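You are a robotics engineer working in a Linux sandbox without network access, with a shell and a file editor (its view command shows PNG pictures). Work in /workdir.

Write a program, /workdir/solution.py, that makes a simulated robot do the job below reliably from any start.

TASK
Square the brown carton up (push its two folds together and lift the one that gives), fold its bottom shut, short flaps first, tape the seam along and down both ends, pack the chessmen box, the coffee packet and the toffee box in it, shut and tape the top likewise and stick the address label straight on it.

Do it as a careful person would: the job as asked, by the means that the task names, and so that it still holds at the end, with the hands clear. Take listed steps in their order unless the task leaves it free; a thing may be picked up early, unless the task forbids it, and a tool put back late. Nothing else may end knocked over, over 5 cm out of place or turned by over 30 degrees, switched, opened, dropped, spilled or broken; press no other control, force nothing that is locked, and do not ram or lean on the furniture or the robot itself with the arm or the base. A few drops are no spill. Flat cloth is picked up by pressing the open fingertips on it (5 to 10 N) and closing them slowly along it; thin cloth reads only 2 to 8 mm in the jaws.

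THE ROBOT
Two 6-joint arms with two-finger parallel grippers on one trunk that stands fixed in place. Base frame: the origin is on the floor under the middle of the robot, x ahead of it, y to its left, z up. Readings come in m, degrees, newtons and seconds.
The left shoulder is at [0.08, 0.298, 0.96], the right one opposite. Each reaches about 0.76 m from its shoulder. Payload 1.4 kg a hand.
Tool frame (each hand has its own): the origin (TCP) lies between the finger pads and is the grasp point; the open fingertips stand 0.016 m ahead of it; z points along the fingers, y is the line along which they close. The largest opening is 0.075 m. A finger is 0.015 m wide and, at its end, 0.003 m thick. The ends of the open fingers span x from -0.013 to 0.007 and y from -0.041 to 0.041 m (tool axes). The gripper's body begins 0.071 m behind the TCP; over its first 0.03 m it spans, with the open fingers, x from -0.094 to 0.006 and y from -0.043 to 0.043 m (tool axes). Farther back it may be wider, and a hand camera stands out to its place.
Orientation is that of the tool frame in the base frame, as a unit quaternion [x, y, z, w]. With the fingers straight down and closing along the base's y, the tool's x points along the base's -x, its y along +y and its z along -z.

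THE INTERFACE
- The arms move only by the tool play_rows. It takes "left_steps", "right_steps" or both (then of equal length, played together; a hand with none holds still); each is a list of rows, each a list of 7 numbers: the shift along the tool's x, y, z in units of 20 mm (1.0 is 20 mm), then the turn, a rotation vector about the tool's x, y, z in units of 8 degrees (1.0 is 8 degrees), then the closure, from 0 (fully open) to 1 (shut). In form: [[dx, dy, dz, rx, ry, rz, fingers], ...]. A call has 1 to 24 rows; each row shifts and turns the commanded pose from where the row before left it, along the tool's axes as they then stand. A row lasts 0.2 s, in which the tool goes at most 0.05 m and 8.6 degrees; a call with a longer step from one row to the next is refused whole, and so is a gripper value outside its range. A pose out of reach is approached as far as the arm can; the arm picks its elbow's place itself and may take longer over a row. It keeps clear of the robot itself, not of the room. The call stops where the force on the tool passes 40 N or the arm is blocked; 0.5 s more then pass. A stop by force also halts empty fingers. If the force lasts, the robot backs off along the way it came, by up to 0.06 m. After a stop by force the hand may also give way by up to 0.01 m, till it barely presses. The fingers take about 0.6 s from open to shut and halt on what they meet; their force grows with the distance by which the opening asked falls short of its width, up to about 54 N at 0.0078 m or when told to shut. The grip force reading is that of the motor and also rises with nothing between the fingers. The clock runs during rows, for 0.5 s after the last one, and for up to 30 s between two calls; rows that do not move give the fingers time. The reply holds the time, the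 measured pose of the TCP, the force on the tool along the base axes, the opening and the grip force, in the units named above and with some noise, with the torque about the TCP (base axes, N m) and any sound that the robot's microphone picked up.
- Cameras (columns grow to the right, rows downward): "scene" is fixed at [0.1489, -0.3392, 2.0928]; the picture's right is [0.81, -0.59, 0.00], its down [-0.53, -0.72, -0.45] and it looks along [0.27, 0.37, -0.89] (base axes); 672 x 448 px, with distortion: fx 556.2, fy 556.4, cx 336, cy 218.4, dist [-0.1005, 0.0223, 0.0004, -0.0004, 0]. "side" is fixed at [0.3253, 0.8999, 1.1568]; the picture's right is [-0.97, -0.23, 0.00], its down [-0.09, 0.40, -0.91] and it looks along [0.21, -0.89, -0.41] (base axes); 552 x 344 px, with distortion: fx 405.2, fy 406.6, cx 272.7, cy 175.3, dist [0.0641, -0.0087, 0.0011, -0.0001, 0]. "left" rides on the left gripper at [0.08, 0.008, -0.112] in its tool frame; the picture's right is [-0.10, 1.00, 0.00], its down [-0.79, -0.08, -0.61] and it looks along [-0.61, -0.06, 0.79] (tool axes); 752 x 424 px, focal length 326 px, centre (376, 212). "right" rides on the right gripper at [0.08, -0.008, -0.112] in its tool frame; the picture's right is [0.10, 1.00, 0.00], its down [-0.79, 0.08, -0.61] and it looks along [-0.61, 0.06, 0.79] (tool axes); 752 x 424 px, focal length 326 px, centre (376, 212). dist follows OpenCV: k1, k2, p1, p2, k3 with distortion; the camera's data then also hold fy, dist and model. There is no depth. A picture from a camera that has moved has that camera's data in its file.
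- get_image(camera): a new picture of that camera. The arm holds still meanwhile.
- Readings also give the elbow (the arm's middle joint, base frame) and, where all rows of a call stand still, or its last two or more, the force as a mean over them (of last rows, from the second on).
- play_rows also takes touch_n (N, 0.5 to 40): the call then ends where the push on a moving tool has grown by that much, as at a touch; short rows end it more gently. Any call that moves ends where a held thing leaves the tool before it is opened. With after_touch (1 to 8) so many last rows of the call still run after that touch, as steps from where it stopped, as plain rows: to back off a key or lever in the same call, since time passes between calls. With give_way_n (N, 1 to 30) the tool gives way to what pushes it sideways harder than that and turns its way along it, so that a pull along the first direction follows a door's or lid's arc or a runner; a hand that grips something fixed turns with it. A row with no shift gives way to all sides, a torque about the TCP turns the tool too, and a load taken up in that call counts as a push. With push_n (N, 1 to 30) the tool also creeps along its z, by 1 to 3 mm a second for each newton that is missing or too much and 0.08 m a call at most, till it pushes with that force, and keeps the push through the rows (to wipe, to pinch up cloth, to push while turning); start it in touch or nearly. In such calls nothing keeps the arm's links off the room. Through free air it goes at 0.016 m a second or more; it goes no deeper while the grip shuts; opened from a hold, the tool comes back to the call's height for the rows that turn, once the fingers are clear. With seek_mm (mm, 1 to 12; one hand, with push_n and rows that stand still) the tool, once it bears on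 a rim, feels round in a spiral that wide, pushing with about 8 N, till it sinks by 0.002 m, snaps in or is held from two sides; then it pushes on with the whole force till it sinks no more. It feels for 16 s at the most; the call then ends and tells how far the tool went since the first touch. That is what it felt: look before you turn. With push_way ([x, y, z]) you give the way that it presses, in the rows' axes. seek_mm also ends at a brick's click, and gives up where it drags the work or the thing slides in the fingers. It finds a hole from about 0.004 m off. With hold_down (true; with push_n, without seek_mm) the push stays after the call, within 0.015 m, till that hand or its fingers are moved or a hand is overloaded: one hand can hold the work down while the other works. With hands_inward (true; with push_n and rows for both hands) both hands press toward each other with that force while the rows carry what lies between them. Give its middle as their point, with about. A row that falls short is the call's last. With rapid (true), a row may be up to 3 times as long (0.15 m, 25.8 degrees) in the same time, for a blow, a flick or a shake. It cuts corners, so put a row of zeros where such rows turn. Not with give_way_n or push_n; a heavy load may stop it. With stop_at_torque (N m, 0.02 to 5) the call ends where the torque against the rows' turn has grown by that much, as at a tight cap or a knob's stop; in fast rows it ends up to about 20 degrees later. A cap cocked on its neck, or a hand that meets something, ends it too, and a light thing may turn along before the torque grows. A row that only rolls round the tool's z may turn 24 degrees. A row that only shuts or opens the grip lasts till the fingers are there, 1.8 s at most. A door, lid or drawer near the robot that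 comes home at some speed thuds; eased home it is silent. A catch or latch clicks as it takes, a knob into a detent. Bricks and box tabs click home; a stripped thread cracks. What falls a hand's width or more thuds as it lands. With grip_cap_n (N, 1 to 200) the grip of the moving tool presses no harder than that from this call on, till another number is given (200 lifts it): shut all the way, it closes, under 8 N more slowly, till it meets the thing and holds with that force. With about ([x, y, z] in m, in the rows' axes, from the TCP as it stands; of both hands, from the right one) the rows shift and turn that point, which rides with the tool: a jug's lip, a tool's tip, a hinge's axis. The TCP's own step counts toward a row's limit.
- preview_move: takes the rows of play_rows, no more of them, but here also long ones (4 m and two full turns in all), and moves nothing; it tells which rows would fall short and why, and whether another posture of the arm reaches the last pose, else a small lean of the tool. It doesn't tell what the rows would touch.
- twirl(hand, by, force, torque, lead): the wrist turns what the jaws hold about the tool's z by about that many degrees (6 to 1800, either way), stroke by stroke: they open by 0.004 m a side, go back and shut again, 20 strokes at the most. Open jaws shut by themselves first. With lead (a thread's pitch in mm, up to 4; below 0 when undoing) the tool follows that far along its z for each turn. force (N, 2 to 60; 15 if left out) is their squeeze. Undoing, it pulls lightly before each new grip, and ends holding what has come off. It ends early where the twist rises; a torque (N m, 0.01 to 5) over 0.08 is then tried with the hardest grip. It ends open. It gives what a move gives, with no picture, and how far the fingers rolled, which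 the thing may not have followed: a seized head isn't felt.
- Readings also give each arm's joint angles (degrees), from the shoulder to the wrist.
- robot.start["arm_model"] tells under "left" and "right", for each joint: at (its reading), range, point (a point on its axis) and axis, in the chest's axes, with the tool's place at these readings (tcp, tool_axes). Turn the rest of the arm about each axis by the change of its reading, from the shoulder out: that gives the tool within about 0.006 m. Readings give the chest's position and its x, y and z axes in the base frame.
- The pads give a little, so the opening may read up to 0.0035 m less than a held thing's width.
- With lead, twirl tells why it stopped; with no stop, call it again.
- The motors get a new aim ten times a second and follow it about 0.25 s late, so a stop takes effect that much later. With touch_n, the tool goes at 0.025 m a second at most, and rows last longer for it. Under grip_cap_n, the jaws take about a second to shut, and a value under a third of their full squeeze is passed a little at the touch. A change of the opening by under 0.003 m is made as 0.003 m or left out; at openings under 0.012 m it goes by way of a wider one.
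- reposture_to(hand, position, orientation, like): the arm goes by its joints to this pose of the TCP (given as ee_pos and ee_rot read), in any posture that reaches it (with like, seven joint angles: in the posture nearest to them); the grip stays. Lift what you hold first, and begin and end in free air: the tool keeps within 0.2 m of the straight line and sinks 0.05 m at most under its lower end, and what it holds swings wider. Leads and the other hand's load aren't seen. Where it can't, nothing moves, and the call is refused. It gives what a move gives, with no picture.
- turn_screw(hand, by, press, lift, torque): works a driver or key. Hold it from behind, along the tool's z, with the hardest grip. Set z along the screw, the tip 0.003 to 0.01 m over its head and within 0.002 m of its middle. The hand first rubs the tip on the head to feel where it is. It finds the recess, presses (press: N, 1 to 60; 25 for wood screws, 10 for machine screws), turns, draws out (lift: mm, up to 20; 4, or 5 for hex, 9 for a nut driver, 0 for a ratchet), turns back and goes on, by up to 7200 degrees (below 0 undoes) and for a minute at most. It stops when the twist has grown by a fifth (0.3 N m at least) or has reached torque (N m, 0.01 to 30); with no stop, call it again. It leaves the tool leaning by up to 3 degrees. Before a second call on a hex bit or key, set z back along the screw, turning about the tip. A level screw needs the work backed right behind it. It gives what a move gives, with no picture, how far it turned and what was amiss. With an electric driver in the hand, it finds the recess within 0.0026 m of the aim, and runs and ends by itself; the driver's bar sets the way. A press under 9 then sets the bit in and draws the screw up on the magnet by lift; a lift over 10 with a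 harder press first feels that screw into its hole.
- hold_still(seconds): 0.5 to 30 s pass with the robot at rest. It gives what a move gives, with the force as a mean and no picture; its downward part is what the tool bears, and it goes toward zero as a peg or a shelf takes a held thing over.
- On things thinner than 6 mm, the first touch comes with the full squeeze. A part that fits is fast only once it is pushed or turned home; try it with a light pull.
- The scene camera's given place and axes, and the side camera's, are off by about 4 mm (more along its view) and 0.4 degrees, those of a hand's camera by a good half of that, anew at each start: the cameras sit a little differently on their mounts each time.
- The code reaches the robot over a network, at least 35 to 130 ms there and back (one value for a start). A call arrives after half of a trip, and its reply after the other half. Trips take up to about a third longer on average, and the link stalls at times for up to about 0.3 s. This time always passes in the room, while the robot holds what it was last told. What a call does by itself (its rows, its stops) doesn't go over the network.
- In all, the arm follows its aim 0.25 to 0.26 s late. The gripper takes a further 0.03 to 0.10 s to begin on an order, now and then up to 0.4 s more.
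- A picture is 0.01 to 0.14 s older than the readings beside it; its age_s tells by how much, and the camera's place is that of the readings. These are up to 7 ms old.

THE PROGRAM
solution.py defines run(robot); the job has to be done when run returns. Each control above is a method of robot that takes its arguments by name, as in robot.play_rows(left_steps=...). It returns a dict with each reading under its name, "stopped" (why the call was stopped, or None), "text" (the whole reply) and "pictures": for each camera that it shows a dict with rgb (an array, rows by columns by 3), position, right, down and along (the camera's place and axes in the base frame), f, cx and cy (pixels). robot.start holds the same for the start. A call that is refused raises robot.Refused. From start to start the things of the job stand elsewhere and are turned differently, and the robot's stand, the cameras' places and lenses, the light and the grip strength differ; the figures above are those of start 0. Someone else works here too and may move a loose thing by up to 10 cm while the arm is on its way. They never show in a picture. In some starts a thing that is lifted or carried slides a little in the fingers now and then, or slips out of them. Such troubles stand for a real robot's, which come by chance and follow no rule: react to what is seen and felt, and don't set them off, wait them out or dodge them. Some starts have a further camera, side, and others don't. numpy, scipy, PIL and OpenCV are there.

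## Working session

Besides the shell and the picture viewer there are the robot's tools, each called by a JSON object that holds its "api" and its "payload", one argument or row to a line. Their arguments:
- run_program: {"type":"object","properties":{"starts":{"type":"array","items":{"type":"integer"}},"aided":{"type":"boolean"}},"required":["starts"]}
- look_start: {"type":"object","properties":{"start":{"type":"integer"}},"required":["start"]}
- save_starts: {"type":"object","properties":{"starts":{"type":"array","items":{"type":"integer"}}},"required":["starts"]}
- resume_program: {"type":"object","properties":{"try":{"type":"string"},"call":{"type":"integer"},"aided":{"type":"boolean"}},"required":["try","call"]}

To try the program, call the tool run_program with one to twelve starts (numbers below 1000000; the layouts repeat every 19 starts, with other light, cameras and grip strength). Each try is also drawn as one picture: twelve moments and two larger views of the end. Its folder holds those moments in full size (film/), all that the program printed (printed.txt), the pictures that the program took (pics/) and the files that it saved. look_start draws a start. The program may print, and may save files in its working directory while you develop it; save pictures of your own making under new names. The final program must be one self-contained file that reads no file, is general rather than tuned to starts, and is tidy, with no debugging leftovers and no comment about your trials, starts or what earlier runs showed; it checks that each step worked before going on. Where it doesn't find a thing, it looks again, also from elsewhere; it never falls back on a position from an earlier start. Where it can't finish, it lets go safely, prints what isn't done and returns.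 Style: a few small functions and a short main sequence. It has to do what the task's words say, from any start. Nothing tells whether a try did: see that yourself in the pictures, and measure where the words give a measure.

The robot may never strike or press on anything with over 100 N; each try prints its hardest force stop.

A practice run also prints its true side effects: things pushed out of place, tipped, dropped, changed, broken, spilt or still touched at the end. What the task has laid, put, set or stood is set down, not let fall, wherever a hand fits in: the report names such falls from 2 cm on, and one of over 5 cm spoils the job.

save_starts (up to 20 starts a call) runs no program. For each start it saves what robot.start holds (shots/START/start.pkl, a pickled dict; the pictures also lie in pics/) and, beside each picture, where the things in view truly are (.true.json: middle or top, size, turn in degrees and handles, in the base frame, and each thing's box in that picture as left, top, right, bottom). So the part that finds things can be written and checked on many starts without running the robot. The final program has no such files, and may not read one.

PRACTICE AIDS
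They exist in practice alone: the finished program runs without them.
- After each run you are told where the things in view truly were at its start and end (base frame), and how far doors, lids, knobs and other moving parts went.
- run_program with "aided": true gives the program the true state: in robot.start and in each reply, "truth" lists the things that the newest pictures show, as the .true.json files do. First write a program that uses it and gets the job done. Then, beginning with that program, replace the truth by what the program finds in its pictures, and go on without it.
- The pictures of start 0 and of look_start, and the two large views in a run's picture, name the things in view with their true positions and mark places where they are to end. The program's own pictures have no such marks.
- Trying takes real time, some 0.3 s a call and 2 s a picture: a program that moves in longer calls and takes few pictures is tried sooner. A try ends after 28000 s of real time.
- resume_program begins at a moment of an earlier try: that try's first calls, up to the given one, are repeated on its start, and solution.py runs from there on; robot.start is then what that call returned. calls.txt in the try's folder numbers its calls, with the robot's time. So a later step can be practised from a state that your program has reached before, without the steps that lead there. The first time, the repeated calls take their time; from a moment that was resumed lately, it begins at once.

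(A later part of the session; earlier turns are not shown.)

{"api": "run_program", "payload": {
  "starts": [66,68,71,76,80,81,83,84,86,88,89,93],
  "aided": true
}}

```text
start 66: the program crashed; ended at 709 s after 419 calls; force stops 0; side effects: none; picture: runs/084_start66/film.png
truly, at the start (base frame, m): brown carton middle [0.375, 0.19, 0.742], turned -90.0 degrees; chessmen box middle [0.55, -0.141, 0.761], turned 102.0 degrees; brown carton inside top [0.33, 0.19, 0.818], turned -90.0 degrees; coffee packet middle [0.464, -0.29, 0.76], turned -82.0 degrees; toffee box middle [0.575, 0.021, 0.757], turned -106.0 degrees; address label middle [0.305, -0.255, 0.815], turned -90.0 degrees; brown carton right bottom flap middle [0.29, 0.005, 0.744], turned to -0.0 degrees (shut 90.0, open 0.0); label feeder middle [0.331, -0.255, 0.777], turned -90.0 degrees; brown carton right wall middle [0.375, 0.005, 0.744], turned to 2.0 degrees (shut 90.0, open 0.0); brown carton back bottom flap middle [0.286, 0.04, 0.751], turned to 0.0 degrees (shut 90.0, open 0.0); brown carton back wall middle [0.375, 0.04, 0.751], turned to 178.0 degrees (shut 90.0, open 0.0); brown carton back top flap middle [0.464, 0.04, 0.751], turned to 0.0 degrees (shut 90.0, open 0.0); brown carton front bottom flap middle [0.286, 0.19, 0.742], turned to 0.0 degrees (shut 90.0, open 0.0); brown carton left bottom flap middle [0.29, 0.225, 0.748], turned to 0.0 degrees (shut 90.0, open 0.0); brown carton left wall middle [0.375, 0.225, 0.748], turned to 2.0 degrees (shut 90.0, open 0.0); brown carton front top flap middle [0.464, 0.19, 0.742], turned to 0.0 degrees (shut 90.0, open 0.0)
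truly, at the end (base frame, m): brown carton middle [0.449, 0.196, 0.792], turned -131.0 degrees; chessmen box middle [0.363, 0.249, 0.768], turned 49.0 degrees; coffee packet middle [0.464, -0.29, 0.76], turned -82.0 degrees; toffee box middle [0.554, -0.361, 0.757], turned -91.0 degrees; address label middle [0.305, -0.255, 0.815], turned -90.0 degrees; brown carton back bottom flap middle [0.358, 0.268, 0.742], turned to 90.2 degrees (shut 90.0, open 0.0); brown carton back wall middle [0.33, 0.293, 0.792], turned to 92.6 degrees (shut 90.0, open 0.0); brown carton front bottom flap middle [0.421, 0.222, 0.742], turned to 90.2 degrees (shut 90.0, open 0.0); brown carton left bottom flap middle [0.439, 0.299, 0.746], turned to 89.9 degrees (shut 90.0, open 0.0); brown carton right bottom flap middle [0.34, 0.19, 0.746], turned to 89.9 degrees (shut 90.0, open 0.0); brown carton back top flap middle [0.33, 0.293, 0.881], turned to 1.1 degrees (shut 90.0, open 0.0); brown carton left wall middle [0.463, 0.329, 0.792], turned to 87.4 degrees (shut 90.0, open 0.0); brown carton right wall middle [0.315, 0.161, 0.792], turned to 87.4 degrees (shut 90.0, open 0.0); brown carton front top flap middle [0.449, 0.197, 0.881], turned to 1.4 degrees (shut 90.0, open 0.0); brown carton left top flap middle [0.463, 0.328, 0.877], turned to 1.2 degrees (shut 90.0, open 0.0); brown carton right top flap middle [0.316, 0.161, 0.877], turned to 0.0 degrees (shut 90.0, open 0.0)
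truly, parts that move: brown carton right bottom flap turns from 90 (shut) to 0 (open) degrees: -0 at the start, -0 to 97 on the way, 89.9 at the end; brown carton right wall turns from 90 (shut) to 0 (open) degrees: 2 at the start, 2 to 135 on the way, 87.4 at the end; brown carton back bottom flap turns from 90 (shut) to 0 (open) degrees: 0 at the start, -10.1 to 90.3 on the way, 90.2 at the end; brown carton back wall turns from 90 (shut) to 0 (open) degrees: 178 at the start, 45 to 178 on the way, 92.6 at the end; brown carton back top flap turns from 90 (shut) to 0 (open) degrees: 0 at the start, -2.9 to 3.9 on the way, 1.1 at the end; brown carton front bottom flap turns from 90 (shut) to 0 (open) degrees: 0 at the start, -0.7 to 90.3 on the way, 90.2 at the end; brown carton left bottom flap turns from 90 (shut) to 0 (open) degrees: 0 at the start, 0 to 148.3 on the way, 89.9 at the end; brown carton left wall turns from 90 (shut) to 0 (open) degrees: 2 at the start, 2 to 135 on the way, 87.4 at the end
ssmen box #362 t=643 cpu=56
  see #369 carton met=0.96/1 [0.408 0.109 0.794] yaw=48.9 z=1.00 a=91 un=[90 90 90 90] ov=[2 2 2 0] err=[1 3 2] 1.3 a-1
  bring right 0 [0.408 0.109 0.794] yaw=48.9 z=1.00 a=91 un=[90 90 90 90] ov=[2 2 2 0] -> [0.39 0.24] (1.0, 0.04)
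  see #374 carton met=0.88/1 [0.409 0.108 0.794] yaw=48.2 z=1.00 a=92 un=[90 90 90 90] ov=[2 2 2 0] err=[1 2 1] 0.6 a-1
 held #376 [0.408 0.105 0.793] yaw=48.0 z=1.00 a=93 un=[90 90 90 90] ov=[2 1 1 0] | r [-2 -1  0] 0d F=[-2 -2  0] o=2.4 
  see #383 carton met=0.94/1 [0.391 0.246 0.794] yaw=48.8 z=1.00 a=92 un=[90 90 90 90] ov=[2 2 2 0] err=[1 4 1] 1.1 a-1
 gripped #392  | r [-1 -1  2] 0d F=[1 0 1] o=54.9 
 put #395  | r [ 0 -1  3] 0d F=[3 3 0] o=54.9 
 gripped #410  | l [1 3 3] 0d F=[-5  2  0] o=54.9 
  see #416 carton met=0.81/1 [0.391 0.246 0.794] yaw=48.2 z=1.00 a=92 un=[90 90 90 90] ov=[2 2 3 0] err=[1 4 1] 0.6 a-1
 down #418 [0.39  0.243 0.793] yaw=47.6 z=1.00 a=93 un=[90 90 90 90] ov=[1 1 1 0] | l [-1  1  2] 0d F=[0 0 0] o=54.9 
Traceback (most recent call last):
  File "solution.py", line 2178, in run
    work(b, room, state["k"] if state else 0, last)
  File "solution.py", line 2012, in work
    if not attempt(b, room, step):
  File "solution.py", line 2001, in attempt
    step(b, room)
  File "solution.py", line 1703, in pack
    return stow(b, room, name)
  File "solution.py", line 1675, in stow
    b.move(left=[inside(across, floor + 0.03), inside(0, floor + 0.045), inside(0, 0.09), inside(0, 0.18)], speed=0.08)
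  File "solution.py", line 242, in move
    self.play({h: t + t[-1:] * rest for h, t in tracks.items()})
  File "solution.py", line 219, in play
    self.now = self.robot.play_rows(**rows, **options)
  File "solution.py", line 2122, in call
    self.states[self.n] = pickle.dumps(snapshot(*self.owner, None))
_pickle.PicklingError: Can't pickle <class '<run_path>.Thing'>: import of module '<run_path>' failed


Traceback (most recent call last):
  File "solution.py", line 2182, in run
    pickle.dump({**robot.states, robot.n: pickle.dumps(snapshot(b, room, None))}, open("states.pkl", "wb"))
                                          ~~~~~~~~~~~~^^^^^^^^^^^^^^^^^^^^^^^^^
_pickle.PicklingError: Can't pickle <class '<run_path>.Thing'>: import of module '<run_path>' failed

start 68: the program ran to its end; ended at 995 s after 514 calls; force stops 0; side effects: none; picture: runs/084_start68/film.png
truly, at the start (base frame, m): brown carton middle [0.525, 0.29, 0.742], turned -90.0 degrees; chessmen box middle [0.776, -0.11, 0.761], turned -76.0 degrees; brown carton inside top [0.48, 0.29, 0.818], turned -90.0 degrees; coffee packet middle [0.633, -0.195, 0.76], turned -89.0 degrees; toffee box middle [0.748, 0.07, 0.757], turned -9.0 degrees; address label middle [0.455, -0.155, 0.815], turned -90.0 degrees; brown carton front bottom flap middle [0.436, 0.29, 0.742], turned to 0.0 degrees (shut 90.0, open 0.0); brown carton back bottom flap middle [0.436, 0.14, 0.751], turned to 0.0 degrees (shut 90.0, open 0.0); brown carton left bottom flap middle [0.44, 0.325, 0.748], turned to 0.0 degrees (shut 90.0, open 0.0); brown carton right bottom flap middle [0.44, 0.105, 0.744], turned to -0.0 degrees (shut 90.0, open 0.0); brown carton back wall middle [0.525,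 0.14, 0.751], turned to 178.0 degrees (shut 90.0, open 0.0); brown carton left wall middle [0.525, 0.325, 0.748], turned to 2.0 degrees (shut 90.0, open 0.0); brown carton right wall middle [0.525, 0.105, 0.744], turned to 2.0 degrees (shut 90.0, open 0.0); label feeder middle [0.481, -0.155, 0.777], turned -90.0 degrees; brown carton left top flap middle [0.61, 0.325, 0.748], turned to 0.0 degrees (shut 90.0, open 0.0); brown carton front top flap middle [0.614, 0.29, 0.742], turned to 0.0 degrees (shut 90.0, open 0.0)
truly, at the end (base frame, m): brown carton middle [0.416, 0.158, 0.866], turned -136.0 degrees; chessmen box middle [0.776, -0.11, 0.761], turned -76.0 degrees; brown carton inside top [0.469, 0.102, 0.911], turned -136.0 degrees; coffee packet middle [0.633, -0.195, 0.76], turned -89.0 degrees; toffee box middle [0.734, 0.055, 0.757], turned -7.0 degrees; address label middle [0.455, -0.155, 0.815], turned -90.0 degrees; brown carton front bottom flap middle [0.442, 0.13, 0.917], turned to 90.3 degrees (shut 90.0, open 0.0); brown carton left bottom flap middle [0.519, 0.152, 0.911], turned to 93.6 degrees (shut 90.0, open 0.0); brown carton right wall middle [0.386, 0.023, 0.866], turned to 87.6 degrees (shut 90.0, open 0.0); brown carton right bottom flap middle [0.414, 0.048, 0.913], turned to 90.0 degrees (shut 90.0, open 0.0); brown carton front top flap middle [0.416, 0.158, 0.778], turned to -0.7 degrees (shut 90.0, open 0.0); brown carton left wall middle [0.548, 0.177, 0.866], turned to 87.6 degrees (shut 90.0, open 0.0); label feeder middle [0.481, -0.155, 0.777], turned -90.0 degrees; brown carton back bottom flap middle [0.491, 0.07, 0.917], turned to 90.3 degrees (shut 90.0, open 0.0); brown carton left top flap middle [0.547, 0.176, 0.782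], turned to 1.2 degrees (shut 90.0, open 0.0); brown carton right top flap middle [0.386, 0.023, 0.782], turned to 0.0 degrees (shut 90.0, open 0.0)
truly, parts that move: brown carton front bottom flap turns from 90 (shut) to 0 (open) degrees: 0 at the start, -0.4 to 90.4 on the way, 90.3 at the end; brown carton back bottom flap turns from 90 (shut) to 0 (open) degrees: 0 at the start, -11.6 to 90.3 on the way, 90.3 at the end; brown carton left bottom flap turns from 90 (shut) to 0 (open) degrees: 0 at the start, 0 to 155 on the way, 93.6 at the end; brown carton right bottom flap turns from 90 (shut) to 0 (open) degrees: -0 at the start, -0 to 102.2 on the way, 90 at the end; brown carton back wall turns from 90 (shut) to 0 (open) degrees: 178 at the start, 45 to 178 on the way, 92.4 at the end; brown carton left wall turns from 90 (shut) to 0 (open) degrees: 2 at the start, 2 to 135 on the way, 87.6 at the end; brown carton right wall turns from 90 (shut) to 0 (open) degrees: 2 at the start, 2 to 135 on the way, 87.6 at the end; brown carton left top flap turns from 90 (shut) to 0 (open) degrees: 0 at the start, 0 to 4.2 on the way, 1.2 at the end

start 71: the program crashed; ended at 690 s after 398 calls; force stops 0; side effects: none; picture: runs/084_start71/film.png
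truly, at the start (base frame, m): brown carton middle [0.356, 0.195, 0.742], turned -103.0 degrees; chessmen box middle [0.469, -0.153, 0.761], turned 91.0 degrees; brown carton inside top [0.313, 0.205, 0.818], turned -103.0 degrees; coffee packet middle [0.48, -0.323, 0.76], turned 38.0 degrees; toffee box middle [0.509, 0.021, 0.757], turned -3.0 degrees; address label middle [0.23, -0.177, 0.815], turned -94.0 degrees; brown carton left wall middle [0.364, 0.229, 0.748], turned to 2.0 degrees (shut 90.0, open 0.0); brown carton left bottom flap middle [0.282, 0.249, 0.748], turned to 0.0 degrees (shut 90.0, open 0.0); brown carton front bottom flap middle [0.27, 0.215, 0.742], turned to 0.0 degrees (shut 90.0, open 0.0); brown carton left top flap middle [0.447, 0.21, 0.748], turned to 0.0 degrees (shut 90.0, open 0.0); brown carton front top flap middle [0.443, 0.175, 0.742], turned to 0.0 degrees (shut 90.0, open 0.0); brown carton back wall middle [0.322, 0.049, 0.751], turned to 178.0 degrees (shut 90.0, open 0.0); brown carton back bottom flap middle [0.236, 0.07, 0.751], turned to 0.0 degrees (shut 90.0, open 0.0); brown carton back top flap middle [0.408, 0.029, 0.751], turned to 0.0 degrees (shut 90.0, open 0.0); brown carton right wall middle [0.314, 0.015, 0.744], turned to 2.0 degrees (shut 90.0, open 0.0); brown carton right bottom flap middle [0.231, 0.034, 0.744], turned to -0.0 degrees (shut 90.0, open 0.0)
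truly, at the end (base frame, m): brown carton middle [0.449, 0.209, 0.792], turned -132.0 degrees; chessmen box middle [0.365, 0.26, 0.768], turned -131.0 degrees; brown carton inside top [0.391, 0.26, 0.748], turned -132.0 degrees; coffee packet middle [0.48, -0.323, 0.76], turned 38.0 degrees; toffee box middle [0.607, -0.24, 0.757], turned 0.0 degrees; address label middle [0.23, -0.177, 0.815], turned -94.0 degrees; brown carton back bottom flap middle [0.358, 0.281, 0.742], turned to 90.2 degrees (shut 90.0, open 0.0); brown carton back wall middle [0.329, 0.306, 0.792], turned to 92.6 degrees (shut 90.0, open 0.0); brown carton front bottom flap middle [0.42, 0.234, 0.742], turned to 90.2 degrees (shut 90.0, open 0.0); brown carton left bottom flap middle [0.439, 0.312, 0.746], turned to 89.9 degrees (shut 90.0, open 0.0); brown carton back top flap middle [0.33, 0.305, 0.881], turned to 1.2 degrees (shut 90.0, open 0.0); brown carton left wall middle [0.463, 0.341, 0.792], turned to 87.4 degrees (shut 90.0, open 0.0); brown carton right wall middle [0.315, 0.174, 0.792], turned to 87.4 degrees (shut 90.0, open 0.0); brown carton front top flap middle [0.448, 0.21, 0.881], turned to 1.4 degrees (shut 90.0, open 0.0); brown carton left top flap middle [0.463, 0.341, 0.877], turned to 1.2 degrees (shut 90.0, open 0.0); brown carton right top flap middle [0.315, 0.174, 0.877], turned to -0.0 degrees (shut 90.0, open 0.0)
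truly, parts that move: brown carton left wall turns from 90 (shut) to 0 (open) degrees: 2 at the start, 2 to 135 on the way, 87.4 at the end; brown carton left bottom flap turns from 90 (shut) to 0 (open) degrees: 0 at the start, 0 to 146.4 on the way, 89.9 at the end; brown carton front bottom flap turns from 90 (shut) to 0 (open) degrees: 0 at the start, -1.8 to 90.3 on the way, 90.2 at the end; brown carton left top flap turns from 90 (shut) to 0 (open) degrees: 0 at the start, 0 to 3.3 on the way, 1.2 at the end; brown carton front top flap turns from 90 (shut) to 0 (open) degrees: 0 at the start, -1.9 to 8 on the way, 1.4 at the end; brown carton back wall turns from 90 (shut) to 0 (open) degrees: 178 at the start, 45 to 178 on the way, 92.6 at the end; brown carton back bottom flap turns from 90 (shut) to 0 (open) degrees: 0 at the start, -11.6 to 90.3 on the way, 90.2 at the end; brown carton back top flap turns from 90 (shut) to 0 (open) degrees: 0 at the start, 0 to 2.1 on the way, 1.2 at the end
t=0.00/3 [ 0.479 -0.162  0.761] yaw=-149 err=[-1 -4  0] 0.9
  see #348 toffee met=0.00/3 [ 0.603 -0.242  0.757] yaw=-1 err=[-4 -2  0] -0.5
  bring right 0 [0.407 0.12  0.794] yaw=49.0 z=1.00 a=92 un=[90 90 90 90] ov=[1 3 1 1] -> [0.39 0.25] (1.0, 0.04)
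  see #353 carton met=0.89/1 [0.408 0.12  0.794] yaw=48.2 z=1.00 a=93 un=[90 90 90 90] ov=[1 3 1 1] err=[-1 -2  1] -0.0 a0
 held #355 [0.408 0.122 0.793] yaw=48.5 z=1.00 a=93 un=[90 90 90 90] ov=[1 1 1 0] | r [-3 -1  1] 1d F=[-1 -1  1] o=2.5 
  see #362 carton met=0.83/1 [0.388 0.257 0.794] yaw=50.0 z=1.00 a=92 un=[90 90 90 90] ov=[2 3 2 1] err=[-1 -1  1] 1.6 a-0
 gripped #371  | r [0 1 0] 1d F=[ 0 -1  1] o=54.9 
 put #374  | r [-1  0  2] 1d F=[0 1 0] o=54.9 
 gripped #388  | l [2 0 3] 0d F=[ 2 -3  1] o=54.9 
  see #395 carton met=0.78/1 [0.388 0.255 0.794] yaw=48.8 z=1.00 a=93 un=[90 90 90 90] ov=[2 3 2 1] err=[-1 -2  1] 0.4 a-0
 down #397 [0.389 0.258 0.793] yaw=48.4 z=1.00 a=93 un=[90 90 90 90] ov=[1 1 1 0] | l [1 0 3] 0d F=[ 2 -1 -2] o=54.9 
Traceback (most recent call last):
  File "solution.py", line 2178, in run
    work(b, room, state["k"] if state else 0, last)
  File "solution.py", line 2012, in work
    if not attempt(b, room, step):
  File "solution.py", line 2001, in attempt
    step(b, room)
  File "solution.py", line 1703, in pack
    return stow(b, room, name)
  File "solution.py", line 1675, in stow
    b.move(left=[inside(across, floor + 0.03), inside(0, floor + 0.045), inside(0, 0.09), inside(0, 0.18)], speed=0.08)
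  File "solution.py", line 242, in move
    self.play({h: t + t[-1:] * rest for h, t in tracks.items()})
  File "solution.py", line 219, in play
    self.now = self.robot.play_rows(**rows, **options)
  File "solution.py", line 2122, in call
    self.states[self.n] = pickle.dumps(snapshot(*self.owner, None))
_pickle.PicklingError: Can't pickle <class '<run_path>.Thing'>: import of module '<run_path>' failed


Traceback (most recent call last):
  File "solution.py", line 2182, in run
    pickle.dump({**robot.states, robot.n: pickle.dumps(snapshot(b, room, None))}, open("states.pkl", "wb"))
                                          ~~~~~~~~~~~~^^^^^^^^^^^^^^^^^^^^^^^^^
_pickle.PicklingError: Can't pickle <class '<run_path>.Thing'>: import of module '<run_path>' failed

start 76: the program crashed; ended at 661 s after 368 calls; force stops 0; side effects: none; picture: runs/084_start76/film.png
truly, at the start (base frame, m): brown carton middle [0.493, 0.303, 0.742], turned -106.0 degrees; chessmen box middle [0.646, -0.042, 0.761], turned -18.0 degrees; brown carton inside top [0.45, 0.316, 0.818], turned -106.0 degrees; coffee packet middle [0.642, -0.203, 0.76], turned 158.0 degrees; toffee box middle [0.681, 0.186, 0.757], turned -172.0 degrees; address label middle [0.438, -0.089, 0.815], turned -84.0 degrees; brown carton front bottom flap middle [0.408, 0.328, 0.742], turned to 0.0 degrees (shut 90.0, open 0.0); brown carton left bottom flap middle [0.421, 0.361, 0.748], turned to 0.0 degrees (shut 90.0, open 0.0); brown carton back bottom flap middle [0.366, 0.184, 0.751], turned to 0.0 degrees (shut 90.0, open 0.0); brown carton left wall middle [0.503, 0.337, 0.748], turned to 2.0 degrees (shut 90.0, open 0.0); brown carton right bottom flap middle [0.36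, 0.149, 0.744], turned to -0.0 degrees (shut 90.0, open 0.0); brown carton back wall middle [0.452, 0.159, 0.751], turned to 178.0 degrees (shut 90.0, open 0.0); brown carton right wall middle [0.442, 0.125, 0.744], turned to 2.0 degrees (shut 90.0, open 0.0); brown carton left top flap middle [0.585, 0.314, 0.748], turned to 0.0 degrees (shut 90.0, open 0.0); brown carton front top flap middle [0.579, 0.279, 0.742], turned to 0.0 degrees (shut 90.0, open 0.0); brown carton back top flap middle [0.537, 0.135, 0.751], turned to 0.0 degrees (shut 90.0, open 0.0)
truly, at the end (base frame, m): brown carton middle [0.437, 0.204, 0.792], turned -131.0 degrees; chessmen box middle [0.35, 0.254, 0.768], turned -130.0 degrees; brown carton inside top [0.379, 0.254, 0.748], turned -131.0 degrees; coffee packet middle [0.642, -0.203, 0.76], turned 158.0 degrees; toffee box middle [0.681, 0.186, 0.757], turned -172.0 degrees; address label middle [0.438, -0.089, 0.815], turned -84.0 degrees; brown carton back bottom flap middle [0.348, 0.278, 0.742], turned to 90.2 degrees (shut 90.0, open 0.0); brown carton back wall middle [0.319, 0.304, 0.792], turned to 90.7 degrees (shut 90.0, open 0.0); brown carton front bottom flap middle [0.408, 0.229, 0.742], turned to 90.2 degrees (shut 90.0, open 0.0); brown carton right bottom flap middle [0.329, 0.198, 0.746], turned to 89.9 degrees (shut 90.0, open 0.0); brown carton left bottom flap middle [0.426, 0.309, 0.746], turned to 89.9 degrees (shut 90.0, open 0.0); brown carton back top flap middle [0.32, 0.303, 0.881], turned to 1.3 degrees (shut 90.0, open 0.0); brown carton right wall middle [0.305, 0.169, 0.792], turned to 89.3 degrees (shut 90.0, open 0.0); brown carton left wall middle [0.451, 0.338, 0.792], turned to 89.3 degrees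 (shut 90.0, open 0.0); brown carton front top flap middle [0.436, 0.205, 0.881], turned to 1.3 degrees (shut 90.0, open 0.0); brown carton right top flap middle [0.305, 0.169, 0.877], turned to -0.0 degrees (shut 90.0, open 0.0)
truly, parts that move: brown carton front bottom flap turns from 90 (shut) to 0 (open) degrees: 0 at the start, -0.1 to 90.4 on the way, 90.2 at the end; brown carton left bottom flap turns from 90 (shut) to 0 (open) degrees: 0 at the start, 0 to 146 on the way, 89.9 at the end; brown carton back bottom flap turns from 90 (shut) to 0 (open) degrees: 0 at the start, -11.4 to 90.3 on the way, 90.2 at the end; brown carton left wall turns from 90 (shut) to 0 (open) degrees: 2 at the start, 2 to 135 on the way, 89.3 at the end; brown carton right bottom flap turns from 90 (shut) to 0 (open) degrees: -0 at the start, -0 to 99.4 on the way, 89.9 at the end; brown carton back wall turns from 90 (shut) to 0 (open) degrees: 178 at the start, 45 to 178 on the way, 90.7 at the end; brown carton right wall turns from 90 (shut) to 0 (open) degrees: 2 at the start, 2 to 135 on the way, 89.3 at the end; brown carton left top flap turns from 90 (shut) to 0 (open) degrees: 0 at the start, 0 to 3 on the way, 1.2 at the end
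chessmen box #311 t=584 cpu=43
  see #318 carton met=0.88/1 [0.4   0.119 0.794] yaw=49.1 z=1.00 a=90 un=[90 90 90 90] ov=[2 3 2 0] err=[0 2 1] 1.0 a-1
  bring right 0 [0.4   0.119 0.794] yaw=49.1 z=1.00 a=90 un=[90 90 90 90] ov=[2 3 2 0] -> [0.38 0.25] (1.0, 0.04)
  see #323 carton met=0.96/1 [0.401 0.118 0.794] yaw=48.9 z=1.00 a=90 un=[90 90 90 90] ov=[2 3 2 0] err=[1 2 1] 0.8 a-1
 held #325 [0.4   0.115 0.793] yaw=48.7 z=1.00 a=91 un=[90 90 90 90] ov=[2 1 1 0] | r [-1  2 -1] 0d F=[1 1 1] o=2.6 
  see #332 carton met=0.90/1 [0.379 0.252 0.794] yaw=48.9 z=1.00 a=90 un=[90 90 90 90] ov=[3 3 2 0] err=[0 1 1] 0.8 a-1
 gripped #341  | l [1 0 1] 0d F=[ 4 -2  2] o=55.4 
 put #344  | l [4 3 4] 1d F=[ 1 -3  2] o=54.8 
 gripped #358  | l [1 1 0] 0d F=[ 3 -3  2] o=54.8 
  see #365 carton met=0.76/1 [0.378 0.252 0.794] yaw=49.0 z=1.00 a=89 un=[90 90 90 90] ov=[3 2 2 0] err=[0 1 1] 0.8 a-1
 down #367 [0.378 0.251 0.793] yaw=48.1 z=1.00 a=91 un=[90 90 90 90] ov=[1 1 1 0] | l [-1  0  0] 1d F=[0 0 1] o=54.8 
Traceback (most recent call last):
  File "solution.py", line 2178, in run
    work(b, room, state["k"] if state else 0, last)
  File "solution.py", line 2012, in work
    if not attempt(b, room, step):
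  File "solution.py", line 2001, in attempt
    step(b, room)
  File "solution.py", line 1703, in pack
    return stow(b, room, name)
  File "solution.py", line 1675, in stow
    b.move(left=[inside(across, floor + 0.03), inside(0, floor + 0.045), inside(0, 0.09), inside(0, 0.18)], speed=0.08)
  File "solution.py", line 242, in move
    self.play({h: t + t[-1:] * rest for h, t in tracks.items()})
  File "solution.py", line 219, in play
    self.now = self.robot.play_rows(**rows, **options)
  File "solution.py", line 2122, in call
    self.states[self.n] = pickle.dumps(snapshot(*self.owner, None))
_pickle.PicklingError: Can't pickle <class '<run_path>.Thing'>: import of module '<run_path>' failed


Traceback (most recent call last):
  File "solution.py", line 2182, in run
    pickle.dump({**robot.states, robot.n: pickle.dumps(snapshot(b, room, None))}, open("states.pkl", "wb"))
                                          ~~~~~~~~~~~~^^^^^^^^^^^^^^^^^^^^^^^^^
_pickle.PicklingError: Can't pickle <class '<run_path>.Thing'>: import of module '<run_path>' failed

start 80: the program crashed; ended at 686 s after 403 calls; force stops 0; side effects: none; picture: runs/084_start80/film.png
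truly, at the start (base frame, m): brown carton middle [0.325, 0.24, 0.742], turned -90.0 degrees; chessmen box middle [0.47, -0.14, 0.761], turned 0.0 degrees; brown carton inside top [0.28, 0.24, 0.818], turned -90.0 degrees; coffee packet middle [0.452, -0.257, 0.76], turned 89.0 degrees; toffee box middle [0.553, -0.035, 0.757], turned 98.0 degrees; address label middle [0.255, -0.205, 0.815], turned -90.0 degrees; brown carton left wall middle [0.325, 0.275, 0.748], turned to 2.0 degrees (shut 90.0, open 0.0); brown carton left bottom flap middle [0.24, 0.275, 0.748], turned to 0.0 degrees (shut 90.0, open 0.0); brown carton front bottom flap middle [0.236, 0.24, 0.742], turned to 0.0 degrees (shut 90.0, open 0.0); brown carton left top flap middle [0.41, 0.275, 0.748], turned to 0.0 degrees (shut 90.0, open 0.0); brown carton front top flap middle [0.414, 0.24, 0.742], turned to 0.0 degrees (shut 90.0, open 0.0); brown carton back wall middle [0.325, 0.09, 0.751], turned to 178.0 degrees (shut 90.0, open 0.0); brown carton back bottom flap middle [0.236, 0.09, 0.751], turned to 0.0 degrees (shut 90.0, open 0.0); brown carton back top flap middle [0.414, 0.09, 0.751], turned to 0.0 degrees (shut 90.0, open 0.0); label feeder middle [0.281, -0.205, 0.777], turned -90.0 degrees; brown carton right top flap middle [0.41, 0.055, 0.744], turned to -0.0 degrees (shut 90.0, open 0.0)
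truly, at the end (base frame, m): brown carton middle [0.439, 0.204, 0.792], turned -131.0 degrees; chessmen box middle [0.353, 0.253, 0.768], turned -131.0 degrees; brown carton inside top [0.382, 0.254, 0.748], turned -131.0 degrees; coffee packet middle [0.452, -0.257, 0.76], turned 89.0 degrees; toffee box middle [0.566, -0.279, 0.757], turned 90.0 degrees; address label middle [0.255, -0.205, 0.815], turned -90.0 degrees; brown carton back bottom flap middle [0.349, 0.275, 0.742], turned to 90.2 degrees (shut 90.0, open 0.0); brown carton back wall middle [0.32, 0.3, 0.792], turned to 92.6 degrees (shut 90.0, open 0.0); brown carton front bottom flap middle [0.411, 0.229, 0.742], turned to 90.2 degrees (shut 90.0, open 0.0); brown carton left bottom flap middle [0.43, 0.306, 0.746], turned to 89.9 degrees (shut 90.0, open 0.0); brown carton back top flap middle [0.32, 0.3, 0.881], turned to 0.6 degrees (shut 90.0, open 0.0); brown carton left wall middle [0.453, 0.336, 0.792], turned to 87.4 degrees (shut 90.0, open 0.0); brown carton right wall middle [0.306, 0.168, 0.792], turned to 87.4 degrees (shut 90.0, open 0.0); brown carton front top flap middle [0.439, 0.204, 0.881], turned to 1.4 degrees (shut 90.0, open 0.0); brown carton left top flap middle [0.453, 0.335, 0.877], turned to 1.2 degrees (shut 90.0, open 0.0); brown carton right top flap middle [0.306, 0.168, 0.877], turned to 0.0 degrees (shut 90.0, open 0.0)
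truly, parts that move: brown carton left wall turns from 90 (shut) to 0 (open) degrees: 2 at the start, 2 to 135 on the way, 87.4 at the end; brown carton left bottom flap turns from 90 (shut) to 0 (open) degrees: 0 at the start, 0 to 152.6 on the way, 89.9 at the end; brown carton front bottom flap turns from 90 (shut) to 0 (open) degrees: 0 at the start, 0 to 90.4 on the way, 90.2 at the end; brown carton left top flap turns from 90 (shut) to 0 (open) degrees: 0 at the start, 0 to 1.6 on the way, 1.2 at the end; brown carton front top flap turns from 90 (shut) to 0 (open) degrees: 0 at the start, -1.7 to 8.7 on the way, 1.4 at the end; brown carton back wall turns from 90 (shut) to 0 (open) degrees: 178 at the start, 45 to 178 on the way, 92.6 at the end; brown carton back bottom flap turns from 90 (shut) to 0 (open) degrees: 0 at the start, -11.3 to 90.4 on the way, 90.2 at the end; brown carton back top flap turns from 90 (shut) to 0 (open) degrees: 0 at the start, 0 to 0.6 on the way, 0.6 at the end
.107 0.794] yaw=48.2 z=1.00 a=92 un=[90 90 90 90] ov=[1 2 1 1] -> [0.38 0.24] (1.0, 0.04)
  see #358 carton met=0.87/1 [0.394 0.107 0.794] yaw=47.4 z=1.00 a=92 un=[90 90 90 90] ov=[2 2 1 1] err=[-2 -1  1] -0.8 a-1
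 held #360 [0.392 0.113 0.793] yaw=47.5 z=1.00 a=93 un=[90 90 90 90] ov=[2 1 1 0] | r [-2  1 -1] 0d F=[2 1 0] o=2.4 
  see #367 carton met=0.94/1 [0.379 0.25  0.794] yaw=48.6 z=1.00 a=92 un=[90 90 90 90] ov=[2 2 1 0] err=[-1 -1  1] 0.3 a-0
  see #374 chessm met=0.77/1 [ 0.56  -0.159  0.761] yaw=0 err=[-15  -4   0] -0.8
 gripped #376  | r [0 0 1] 0d F=[-4  0  2] o=55.0 
 put #379  | r [-1  0  3] 0d F=[ 0 -1  3] o=55.0 
  see #385 chessm met=1.00/1 [ 0.443 -0.056  0.761] yaw=21 err=[-9 -4  0] 1.0
 gripped #393  | l [ 1 -1 -1] 0d F=[-4  4  0] o=55.0 
  see #400 carton met=0.83/1 [0.379 0.251 0.794] yaw=48.3 z=1.00 a=93 un=[90 90 90 90] ov=[3 2 1 0] err=[-1 -1  1] 0.1 a-0
 down #402 [0.38  0.252 0.793] yaw=48.3 z=1.00 a=93 un=[90 90 90 90] ov=[1 1 1 0] | l [ 1 -1  1] 0d F=[0 0 0] o=55.0 
Traceback (most recent call last):
  File "solution.py", line 2178, in run
    work(b, room, state["k"] if state else 0, last)
  File "solution.py", line 2012, in work
    if not attempt(b, room, step):
  File "solution.py", line 2001, in attempt
    step(b, room)
  File "solution.py", line 1703, in pack
    return stow(b, room, name)
  File "solution.py", line 1675, in stow
    b.move(left=[inside(across, floor + 0.03), inside(0, floor + 0.045), inside(0, 0.09), inside(0, 0.18)], speed=0.08)
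  File "solution.py", line 242, in move
    self.play({h: t + t[-1:] * rest for h, t in tracks.items()})
  File "solution.py", line 219, in play
    self.now = self.robot.play_rows(**rows, **options)
  File "solution.py", line 2122, in call
    self.states[self.n] = pickle.dumps(snapshot(*self.owner, None))
_pickle.PicklingError: Can't pickle <class '<run_path>.Thing'>: import of module '<run_path>' failed


Traceback (most recent call last):
  File "solution.py", line 2182, in run
    pickle.dump({**robot.states, robot.n: pickle.dumps(snapshot(b, room, None))}, open("states.pkl", "wb"))
                                          ~~~~~~~~~~~~^^^^^^^^^^^^^^^^^^^^^^^^^
_pickle.PicklingError: Can't pickle <class '<run_path>.Thing'>: import of module '<run_path>' failed

start 81: the program crashed; ended at 756 s after 419 calls; force stops 0; side effects: none; picture: runs/084_start81/film.png
truly, at the start (base frame, m): brown carton middle [0.331, 0.289, 0.742], turned -113.0 degrees; chessmen box middle [0.564, -0.134, 0.761], turned 157.0 degrees; brown carton inside top [0.29, 0.306, 0.818], turned -113.0 degrees; coffee packet middle [0.321, -0.343, 0.76], turned -177.0 degrees; toffee box middle [0.531, -0.004, 0.757], turned -156.0 degrees; address label middle [0.313, -0.091, 0.815], turned -98.0 degrees; brown carton left wall middle [0.344, 0.321, 0.748], turned to 2.0 degrees (shut 90.0, open 0.0); brown carton left top flap middle [0.423, 0.288, 0.748], turned to 0.0 degrees (shut 90.0, open 0.0); brown carton left bottom flap middle [0.266, 0.354, 0.748], turned to 0.0 degrees (shut 90.0, open 0.0); brown carton front top flap middle [0.413, 0.254, 0.742], turned to 0.0 degrees (shut 90.0, open 0.0); brown carton front bottom flap middle [0.249,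 0.323, 0.742], turned to 0.0 degrees (shut 90.0, open 0.0); brown carton back wall middle [0.273, 0.151, 0.751], turned to 178.0 degrees (shut 90.0, open 0.0); brown carton back top flap middle [0.354, 0.116, 0.751], turned to 0.0 degrees (shut 90.0, open 0.0); brown carton back bottom flap middle [0.191, 0.185, 0.751], turned to 0.0 degrees (shut 90.0, open 0.0); red tape gun middle [0.366, 0.519, 0.769], turned 5.0 degrees; leaflet middle [0.65, 0.275, 0.873], turned -89.0 degrees
truly, at the end (base frame, m): brown carton middle [0.435, 0.214, 0.792], turned -135.0 degrees; chessmen box middle [0.351, 0.27, 0.768], turned -135.0 degrees; brown carton inside top [0.381, 0.269, 0.748], turned -135.0 degrees; coffee packet middle [0.321, -0.343, 0.76], turned -177.0 degrees; toffee box middle [0.479, -0.202, 0.757], turned 180.0 degrees; address label middle [0.313, -0.091, 0.815], turned -98.0 degrees; brown carton back bottom flap middle [0.349, 0.292, 0.742], turned to 90.2 degrees (shut 90.0, open 0.0); brown carton back wall middle [0.322, 0.319, 0.792], turned to 92.5 degrees (shut 90.0, open 0.0); brown carton front bottom flap middle [0.408, 0.241, 0.742], turned to 90.2 degrees (shut 90.0, open 0.0); brown carton right bottom flap middle [0.325, 0.216, 0.746], turned to 89.9 degrees (shut 90.0, open 0.0); brown carton left bottom flap middle [0.432, 0.317, 0.746], turned to 89.9 degrees (shut 90.0, open 0.0); brown carton back top flap middle [0.323, 0.318, 0.881], turned to 1.2 degrees (shut 90.0, open 0.0); brown carton right wall middle [0.299, 0.188, 0.792], turned to 87.5 degrees (shut 90.0, open 0.0); brown carton left wall middle [0.458, 0.345, 0.792], turned to 87.5 degrees (shut 90.0, open 0.0); brown carton front top flap middle [0.435, 0.214, 0.881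], turned to 0.3 degrees (shut 90.0, open 0.0); brown carton left top flap middle [0.458, 0.345, 0.877], turned to 1.2 degrees (shut 90.0, open 0.0)
truly, parts that move: brown carton left wall turns from 90 (shut) to 0 (open) degrees: 2 at the start, 2 to 135 on the way, 87.5 at the end; brown carton left top flap turns from 90 (shut) to 0 (open) degrees: 0 at the start, 0 to 2.6 on the way, 1.2 at the end; brown carton left bottom flap turns from 90 (shut) to 0 (open) degrees: 0 at the start, 0 to 149.7 on the way, 89.9 at the end; brown carton front top flap turns from 90 (shut) to 0 (open) degrees: 0 at the start, -1.7 to 10.7 on the way, 0.3 at the end; brown carton front bottom flap turns from 90 (shut) to 0 (open) degrees: 0 at the start, -1.2 to 90.4 on the way, 90.2 at the end; brown carton back wall turns from 90 (shut) to 0 (open) degrees: 178 at the start, 45 to 178 on the way, 92.5 at the end; brown carton back top flap turns from 90 (shut) to 0 (open) degrees: 0 at the start, -5.1 to 5.7 on the way, 1.2 at the end; brown carton back bottom flap turns from 90 (shut) to 0 (open) degrees: 0 at the start, -12.1 to 90.3 on the way, 90.2 at the end
chessmen box #363 t=686 cpu=65
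  see #370 carton met=0.96/1 [0.402 0.125 0.794] yaw=44.7 z=1.00 a=91 un=[90 90 90 90] ov=[0 2 1 0] err=[2 1 1] 0.6 a-1
  bring right 0 [0.402 0.125 0.794] yaw=44.7 z=1.00 a=91 un=[90 90 90 90] ov=[0 2 1 0] -> [0.38 0.26] (1.0, 0.04)
  see #375 carton met=0.91/1 [0.402 0.125 0.794] yaw=44.3 z=1.00 a=91 un=[90 90 90 90] ov=[0 2 1 0] err=[3 1 1] 0.2 a-1
 held #377 [0.401 0.122 0.793] yaw=44.3 z=1.00 a=92 un=[90 90 90 90] ov=[0 1 1 0] | r [2 0 0] 0d F=[-1 -1  1] o=2.6 
  see #384 carton met=0.94/1 [0.381 0.266 0.794] yaw=44.8 z=1.00 a=92 un=[90 90 90 90] ov=[1 2 2 0] err=[2 1 1] 1.1 a-1
 gripped #393  | r [2 0 0] 0d F=[0 0 1] o=54.9 
 put #396  | r [3 2 2] 1d F=[ 2  1 -1] o=54.9 
 gripped #410  | l [ 2 -1 -1] 0d F=[ 7 -3  0] o=54.9 
  see #416 carton met=0.84/1 [0.381 0.266 0.794] yaw=44.5 z=1.00 a=92 un=[90 90 90 90] ov=[0 3 2 0] err=[2 2 1] 0.9 a-0
 down #418 [0.379 0.264 0.793] yaw=43.6 z=1.00 a=92 un=[90 90 90 90] ov=[0 1 1 0] | l [1 0 1] 0d F=[ 0 -1 -1] o=54.9 
Traceback (most recent call last):
  File "solution.py", line 2178, in run
    work(b, room, state["k"] if state else 0, last)
  File "solution.py", line 2012, in work
    if not attempt(b, room, step):
  File "solution.py", line 2001, in attempt
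    step(b, room)
  File "solution.py", line 1703, in pack
    return stow(b, room, name)
  File "solution.py", line 1675, in stow
    b.move(left=[inside(across, floor + 0.03), inside(0, floor + 0.045), inside(0, 0.09), inside(0, 0.18)], speed=0.08)
  File "solution.py", line 242, in move
    self.play({h: t + t[-1:] * rest for h, t in tracks.items()})
  File "solution.py", line 219, in play
    self.now = self.robot.play_rows(**rows, **options)
  File "solution.py", line 2122, in call
    self.states[self.n] = pickle.dumps(snapshot(*self.owner, None))
_pickle.PicklingError: Can't pickle <class '<run_path>.Thing'>: import of module '<run_path>' failed


Traceback (most recent call last):
  File "solution.py", line 2182, in run
    pickle.dump({**robot.states, robot.n: pickle.dumps(snapshot(b, room, None))}, open("states.pkl", "wb"))
                                          ~~~~~~~~~~~~^^^^^^^^^^^^^^^^^^^^^^^^^
_pickle.PicklingError: Can't pickle <class '<run_path>.Thing'>: import of module '<run_path>' failed

start 83: the program crashed; ended at 705 s after 412 calls; force stops 1, the hardest at 40 N; side effects: none; picture: runs/084_start83/film.png
truly, at the start (base frame, m): brown carton middle [0.311, 0.161, 0.742], turned -43.0 degrees; chessmen box middle [0.506, -0.302, 0.761], turned -9.0 degrees; brown carton inside top [0.28, 0.129, 0.818], turned -43.0 degrees; coffee packet middle [0.605, -0.117, 0.76], turned -26.0 degrees; toffee box middle [0.466, -0.136, 0.757], turned -14.0 degrees; address label middle [0.257, -0.204, 0.815], turned -85.0 degrees; brown carton left wall middle [0.285, 0.185, 0.748], turned to 2.0 degrees (shut 90.0, open 0.0); brown carton left bottom flap middle [0.227, 0.123, 0.748], turned to 0.0 degrees (shut 90.0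, open 0.0); brown carton front bottom flap middle [0.25, 0.096, 0.742], turned to 0.0 degrees (shut 90.0, open 0.0); brown carton left top flap middle [0.343, 0.247, 0.748], turned to 0.0 degrees (shut 90.0, open 0.0); brown carton front top flap middle [0.372, 0.226, 0.742], turned to 0.0 degrees (shut 90.0, open 0.0); brown carton back wall middle [0.42, 0.058, 0.751], turned to 178.0 degrees (shut 90.0, open 0.0); brown carton back bottom flap middle [0.359, -0.006, 0.751], turned to 0.0 degrees (shut 90.0, open 0.0); brown carton back top flap middle [0.481, 0.123, 0.751], turned to 0.0 degrees (shut 90.0, open 0.0); brown carton right wall middle [0.445, 0.034, 0.744], turned to 2.0 degrees (shut 90.0, open 0.0); brown carton right bottom flap middle [0.387, -0.028, 0.744], turned to -0.0 degrees (shut 90.0, open 0.0)
truly, at the end (base frame, m): brown carton middle [0.438, 0.193, 0.792], turned -132.0 degrees; chessmen box middle [0.35, 0.241, 0.768], turned -131.0 degrees; brown carton inside top [0.381, 0.244, 0.748], turned -132.0 degrees; coffee packet middle [0.605, -0.117, 0.76], turned -26.0 degrees; address label middle [0.257, -0.204, 0.815], turned -85.0 degrees; brown carton back bottom flap middle [0.348, 0.264, 0.742], turned to 90.2 degrees (shut 90.0, open 0.0); brown carton back wall middle [0.319, 0.29, 0.792], turned to 92.5 degrees (shut 90.0, open 0.0); brown carton front bottom flap middle [0.41, 0.218, 0.742], turned to 90.2 degrees (shut 90.0, open 0.0); brown carton left bottom flap middle [0.429, 0.295, 0.746], turned to 89.9 degrees (shut 90.0, open 0.0); brown carton back top flap middle [0.32, 0.289, 0.881], turned to 1.2 degrees (shut 90.0, open 0.0); brown carton right wall middle [0.305, 0.157, 0.792], turned to 87.5 degrees (shut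 90.0, open 0.0); brown carton left wall middle [0.453, 0.325, 0.792], turned to 87.5 degrees (shut 90.0, open 0.0); brown carton front top flap middle [0.438, 0.193, 0.881], turned to 1.4 degrees (shut 90.0, open 0.0); brown carton right top flap middle [0.305, 0.157, 0.877], turned to -0.0 degrees (shut 90.0, open 0.0); brown carton left top flap middle [0.452, 0.324, 0.877], turned to 1.3 degrees (shut 90.0, open 0.0); label feeder middle [0.283, -0.202, 0.777], turned -85.0 degrees
truly, parts that move: brown carton left wall turns from 90 (shut) to 0 (open) degrees: 2 at the start, 2 to 135 on the way, 87.5 at the end; brown carton left bottom flap turns from 90 (shut) to 0 (open) degrees: 0 at the start, 0 to 149.5 on the way, 89.9 at the end; brown carton front bottom flap turns from 90 (shut) to 0 (open) degrees: 0 at the start, -0.5 to 90.3 on the way, 90.2 at the end; brown carton left top flap turns from 90 (shut) to 0 (open) degrees: 0 at the start, 0 to 3.7 on the way, 1.3 at the end; brown carton front top flap turns from 90 (shut) to 0 (open) degrees: 0 at the start, -1.7 to 10.9 on the way, 1.4 at the end; brown carton back wall turns from 90 (shut) to 0 (open) degrees: 178 at the start, 45 to 178 on the way, 92.5 at the end; brown carton back bottom flap turns from 90 (shut) to 0 (open) degrees: 0 at the start, -11.6 to 90.3 on the way, 90.2 at the end; brown carton back top flap turns from 90 (shut) to 0 (open) degrees: 0 at the start, 0 to 1.9 on the way, 1.2 at the end
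 0 [0.402 0.106 0.794] yaw=48.6 z=1.00 a=92 un=[90 90 90 90] ov=[2 2 1 1] -> [0.38 0.24] (1.0, 0.04)
  see #367 carton met=0.95/1 [0.402 0.106 0.794] yaw=48.9 z=1.00 a=91 un=[90 90 90 90] ov=[2 2 1 1] err=[1 3 1] 0.9 a-1
 held #369 [0.402 0.102 0.794] yaw=48.8 z=1.00 a=92 un=[90 90 90 90] ov=[2 1 1 0] | r [-1  1 -1] 0d F=[ 2 -1  0] o=2.6 
  see #376 carton met=0.93/1 [0.379 0.245 0.794] yaw=49.5 z=1.00 a=91 un=[90 90 90 90] ov=[1 3 1 1] err=[0 5 1] 1.5 a-1
  see #383 chessm met=0.75/1 [ 0.516 -0.299  0.761] yaw=-10 err=[10  3  0] -0.7
 gripped #385  | r [ 0 -1 -3] 0d F=[-5  1  0] o=55.0 
 put #388  | r [0 0 0] 0d F=[ 0  0 -1] o=55.0 
  see #394 chessm met=0.79/1 [ 0.44  -0.06   0.761] yaw=20 err=[9 8 0] 0.2
 gripped #402  | l [0 1 1] 0d F=[ 4 -5  0] o=55.0 
  see #409 carton met=0.86/1 [0.379 0.245 0.794] yaw=48.8 z=1.00 a=92 un=[90 90 90 90] ov=[1 3 2 1] err=[0 4 1] 0.7 a-1
 down #411 [0.379 0.24  0.793] yaw=48.1 z=1.00 a=92 un=[90 90 90 90] ov=[1 1 1 0] | l [ 0 -2  0] 0d F=[ 1  1 -1] o=55.0 
Traceback (most recent call last):
  File "solution.py", line 2178, in run
    work(b, room, state["k"] if state else 0, last)
  File "solution.py", line 2012, in work
    if not attempt(b, room, step):
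  File "solution.py", line 2001, in attempt
    step(b, room)
  File "solution.py", line 1703, in pack
    return stow(b, room, name)
  File "solution.py", line 1675, in stow
    b.move(left=[inside(across, floor + 0.03), inside(0, floor + 0.045), inside(0, 0.09), inside(0, 0.18)], speed=0.08)
  File "solution.py", line 242, in move
    self.play({h: t + t[-1:] * rest for h, t in tracks.items()})
  File "solution.py", line 219, in play
    self.now = self.robot.play_rows(**rows, **options)
  File "solution.py", line 2122, in call
    self.states[self.n] = pickle.dumps(snapshot(*self.owner, None))
_pickle.PicklingError: Can't pickle <class '<run_path>.Thing'>: import of module '<run_path>' failed


Traceback (most recent call last):
  File "solution.py", line 2182, in run
    pickle.dump({**robot.states, robot.n: pickle.dumps(snapshot(b, room, None))}, open("states.pkl", "wb"))
                                          ~~~~~~~~~~~~^^^^^^^^^^^^^^^^^^^^^^^^^
_pickle.PicklingError: Can't pickle <class '<run_path>.Thing'>: import of module '<run_path>' failed

start 84: the program crashed; ended at 656 s after 370 calls; force stops 0; side effects: none; picture: runs/084_start84/film.png
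truly, at the start (base frame, m): brown carton middle [0.545, 0.235, 0.742], turned -107.0 degrees; chessmen box middle [0.688, -0.228, 0.761], turned 63.0 degrees; brown carton inside top [0.502, 0.248, 0.818], turned -107.0 degrees; coffee packet middle [0.536, -0.287, 0.76], turned -176.0 degrees; toffee box middle [0.671, 0.064, 0.757], turned 94.0 degrees; address label middle [0.444, -0.13, 0.815], turned -82.0 degrees; brown carton back bottom flap middle [0.415, 0.118, 0.751], turned to 0.0 degrees (shut 90.0, open 0.0); brown carton right bottom flap middle [0.408, 0.083, 0.744], turned to -0.0 degrees (shut 90.0, open 0.0); brown carton front bottom flap middle [0.46, 0.261, 0.742], turned to 0.0 degrees (shut 90.0, open 0.0); brown carton back wall middle [0.5, 0.092, 0.751], turned to 178.0 degrees (shut 90.0, open 0.0); brown carton left bottom flap middle [0.474, 0.294, 0.748], turned to 0.0 degrees (shut 90.0, open 0.0); brown carton right wall middle [0.489, 0.058, 0.744], turned to 2.0 degrees (shut 90.0, open 0.0); brown carton left wall middle [0.555, 0.268, 0.748], turned to 2.0 degrees (shut 90.0, open 0.0); brown carton back top flap middle [0.585, 0.065, 0.751], turned to 0.0 degrees (shut 90.0, open 0.0); brown carton front top flap middle [0.629, 0.208, 0.742], turned to 0.0 degrees (shut 90.0, open 0.0); brown carton left top flap middle [0.636, 0.243, 0.748], turned to 0.0 degrees (shut 90.0, open 0.0)
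truly, at the end (base frame, m): brown carton middle [0.451, 0.202, 0.792], turned -130.0 degrees; chessmen box middle [0.36, 0.245, 0.768], turned -129.0 degrees; coffee packet middle [0.536, -0.287, 0.76], turned -176.0 degrees; toffee box middle [0.671, 0.064, 0.757], turned 94.0 degrees; address label middle [0.444, -0.13, 0.815], turned -82.0 degrees; brown carton back bottom flap middle [0.359, 0.271, 0.742], turned to 90.2 degrees (shut 90.0, open 0.0); brown carton back wall middle [0.329, 0.296, 0.792], turned to 92.6 degrees (shut 90.0, open 0.0); brown carton front bottom flap middle [0.422, 0.226, 0.742], turned to 90.2 degrees (shut 90.0, open 0.0); brown carton right bottom flap middle [0.341, 0.194, 0.746], turned to 89.9 degrees (shut 90.0, open 0.0); brown carton left bottom flap middle [0.439, 0.304, 0.746], turned to 89.9 degrees (shut 90.0, open 0.0); brown carton right wall middle [0.318, 0.164, 0.792], turned to 87.4 degrees (shut 90.0, open 0.0); brown carton back top flap middle [0.33, 0.296, 0.881], turned to 0.7 degrees (shut 90.0, open 0.0); brown carton left wall middle [0.462, 0.334, 0.792], turned to 87.4 degrees (shut 90.0, open 0.0); brown carton front top flap middle [0.45, 0.202, 0.881], turned to 1.2 degrees (shut 90.0, open 0.0); brown carton right top flap middle [0.318, 0.163, 0.877], turned to -0.0 degrees (shut 90.0, open 0.0); brown carton left top flap middle [0.462, 0.334, 0.877], turned to 1.2 degrees (shut 90.0, open 0.0)
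truly, parts that move: brown carton back bottom flap turns from 90 (shut) to 0 (open) degrees: 0 at the start, -11.6 to 90.3 on the way, 90.2 at the end; brown carton right bottom flap turns from 90 (shut) to 0 (open) degrees: -0 at the start, -0 to 100.9 on the way, 89.9 at the end; brown carton front bottom flap turns from 90 (shut) to 0 (open) degrees: 0 at the start, -0.7 to 90.4 on the way, 90.2 at the end; brown carton back wall turns from 90 (shut) to 0 (open) degrees: 178 at the start, 45 to 178 on the way, 92.6 at the end; brown carton left bottom flap turns from 90 (shut) to 0 (open) degrees: 0 at the start, 0 to 151.2 on the way, 89.9 at the end; brown carton right wall turns from 90 (shut) to 0 (open) degrees: 2 at the start, 2 to 135 on the way, 87.4 at the end; brown carton left wall turns from 90 (shut) to 0 (open) degrees: 2 at the start, 2 to 135 on the way, 87.4 at the end; brown carton back top flap turns from 90 (shut) to 0 (open) degrees: 0 at the start, -3.4 to 3.9 on the way, 0.7 at the end
cpu=41
  see #320 carton met=0.88/1 [0.408 0.112 0.794] yaw=49.1 z=1.00 a=92 un=[90 90 90 90] ov=[1 2 1 1] err=[-4  3  1] 1.7 a-1
  bring right 0 [0.408 0.112 0.794] yaw=49.1 z=1.00 a=92 un=[90 90 90 90] ov=[1 2 1 1] -> [0.39 0.24] (1.0, 0.04)
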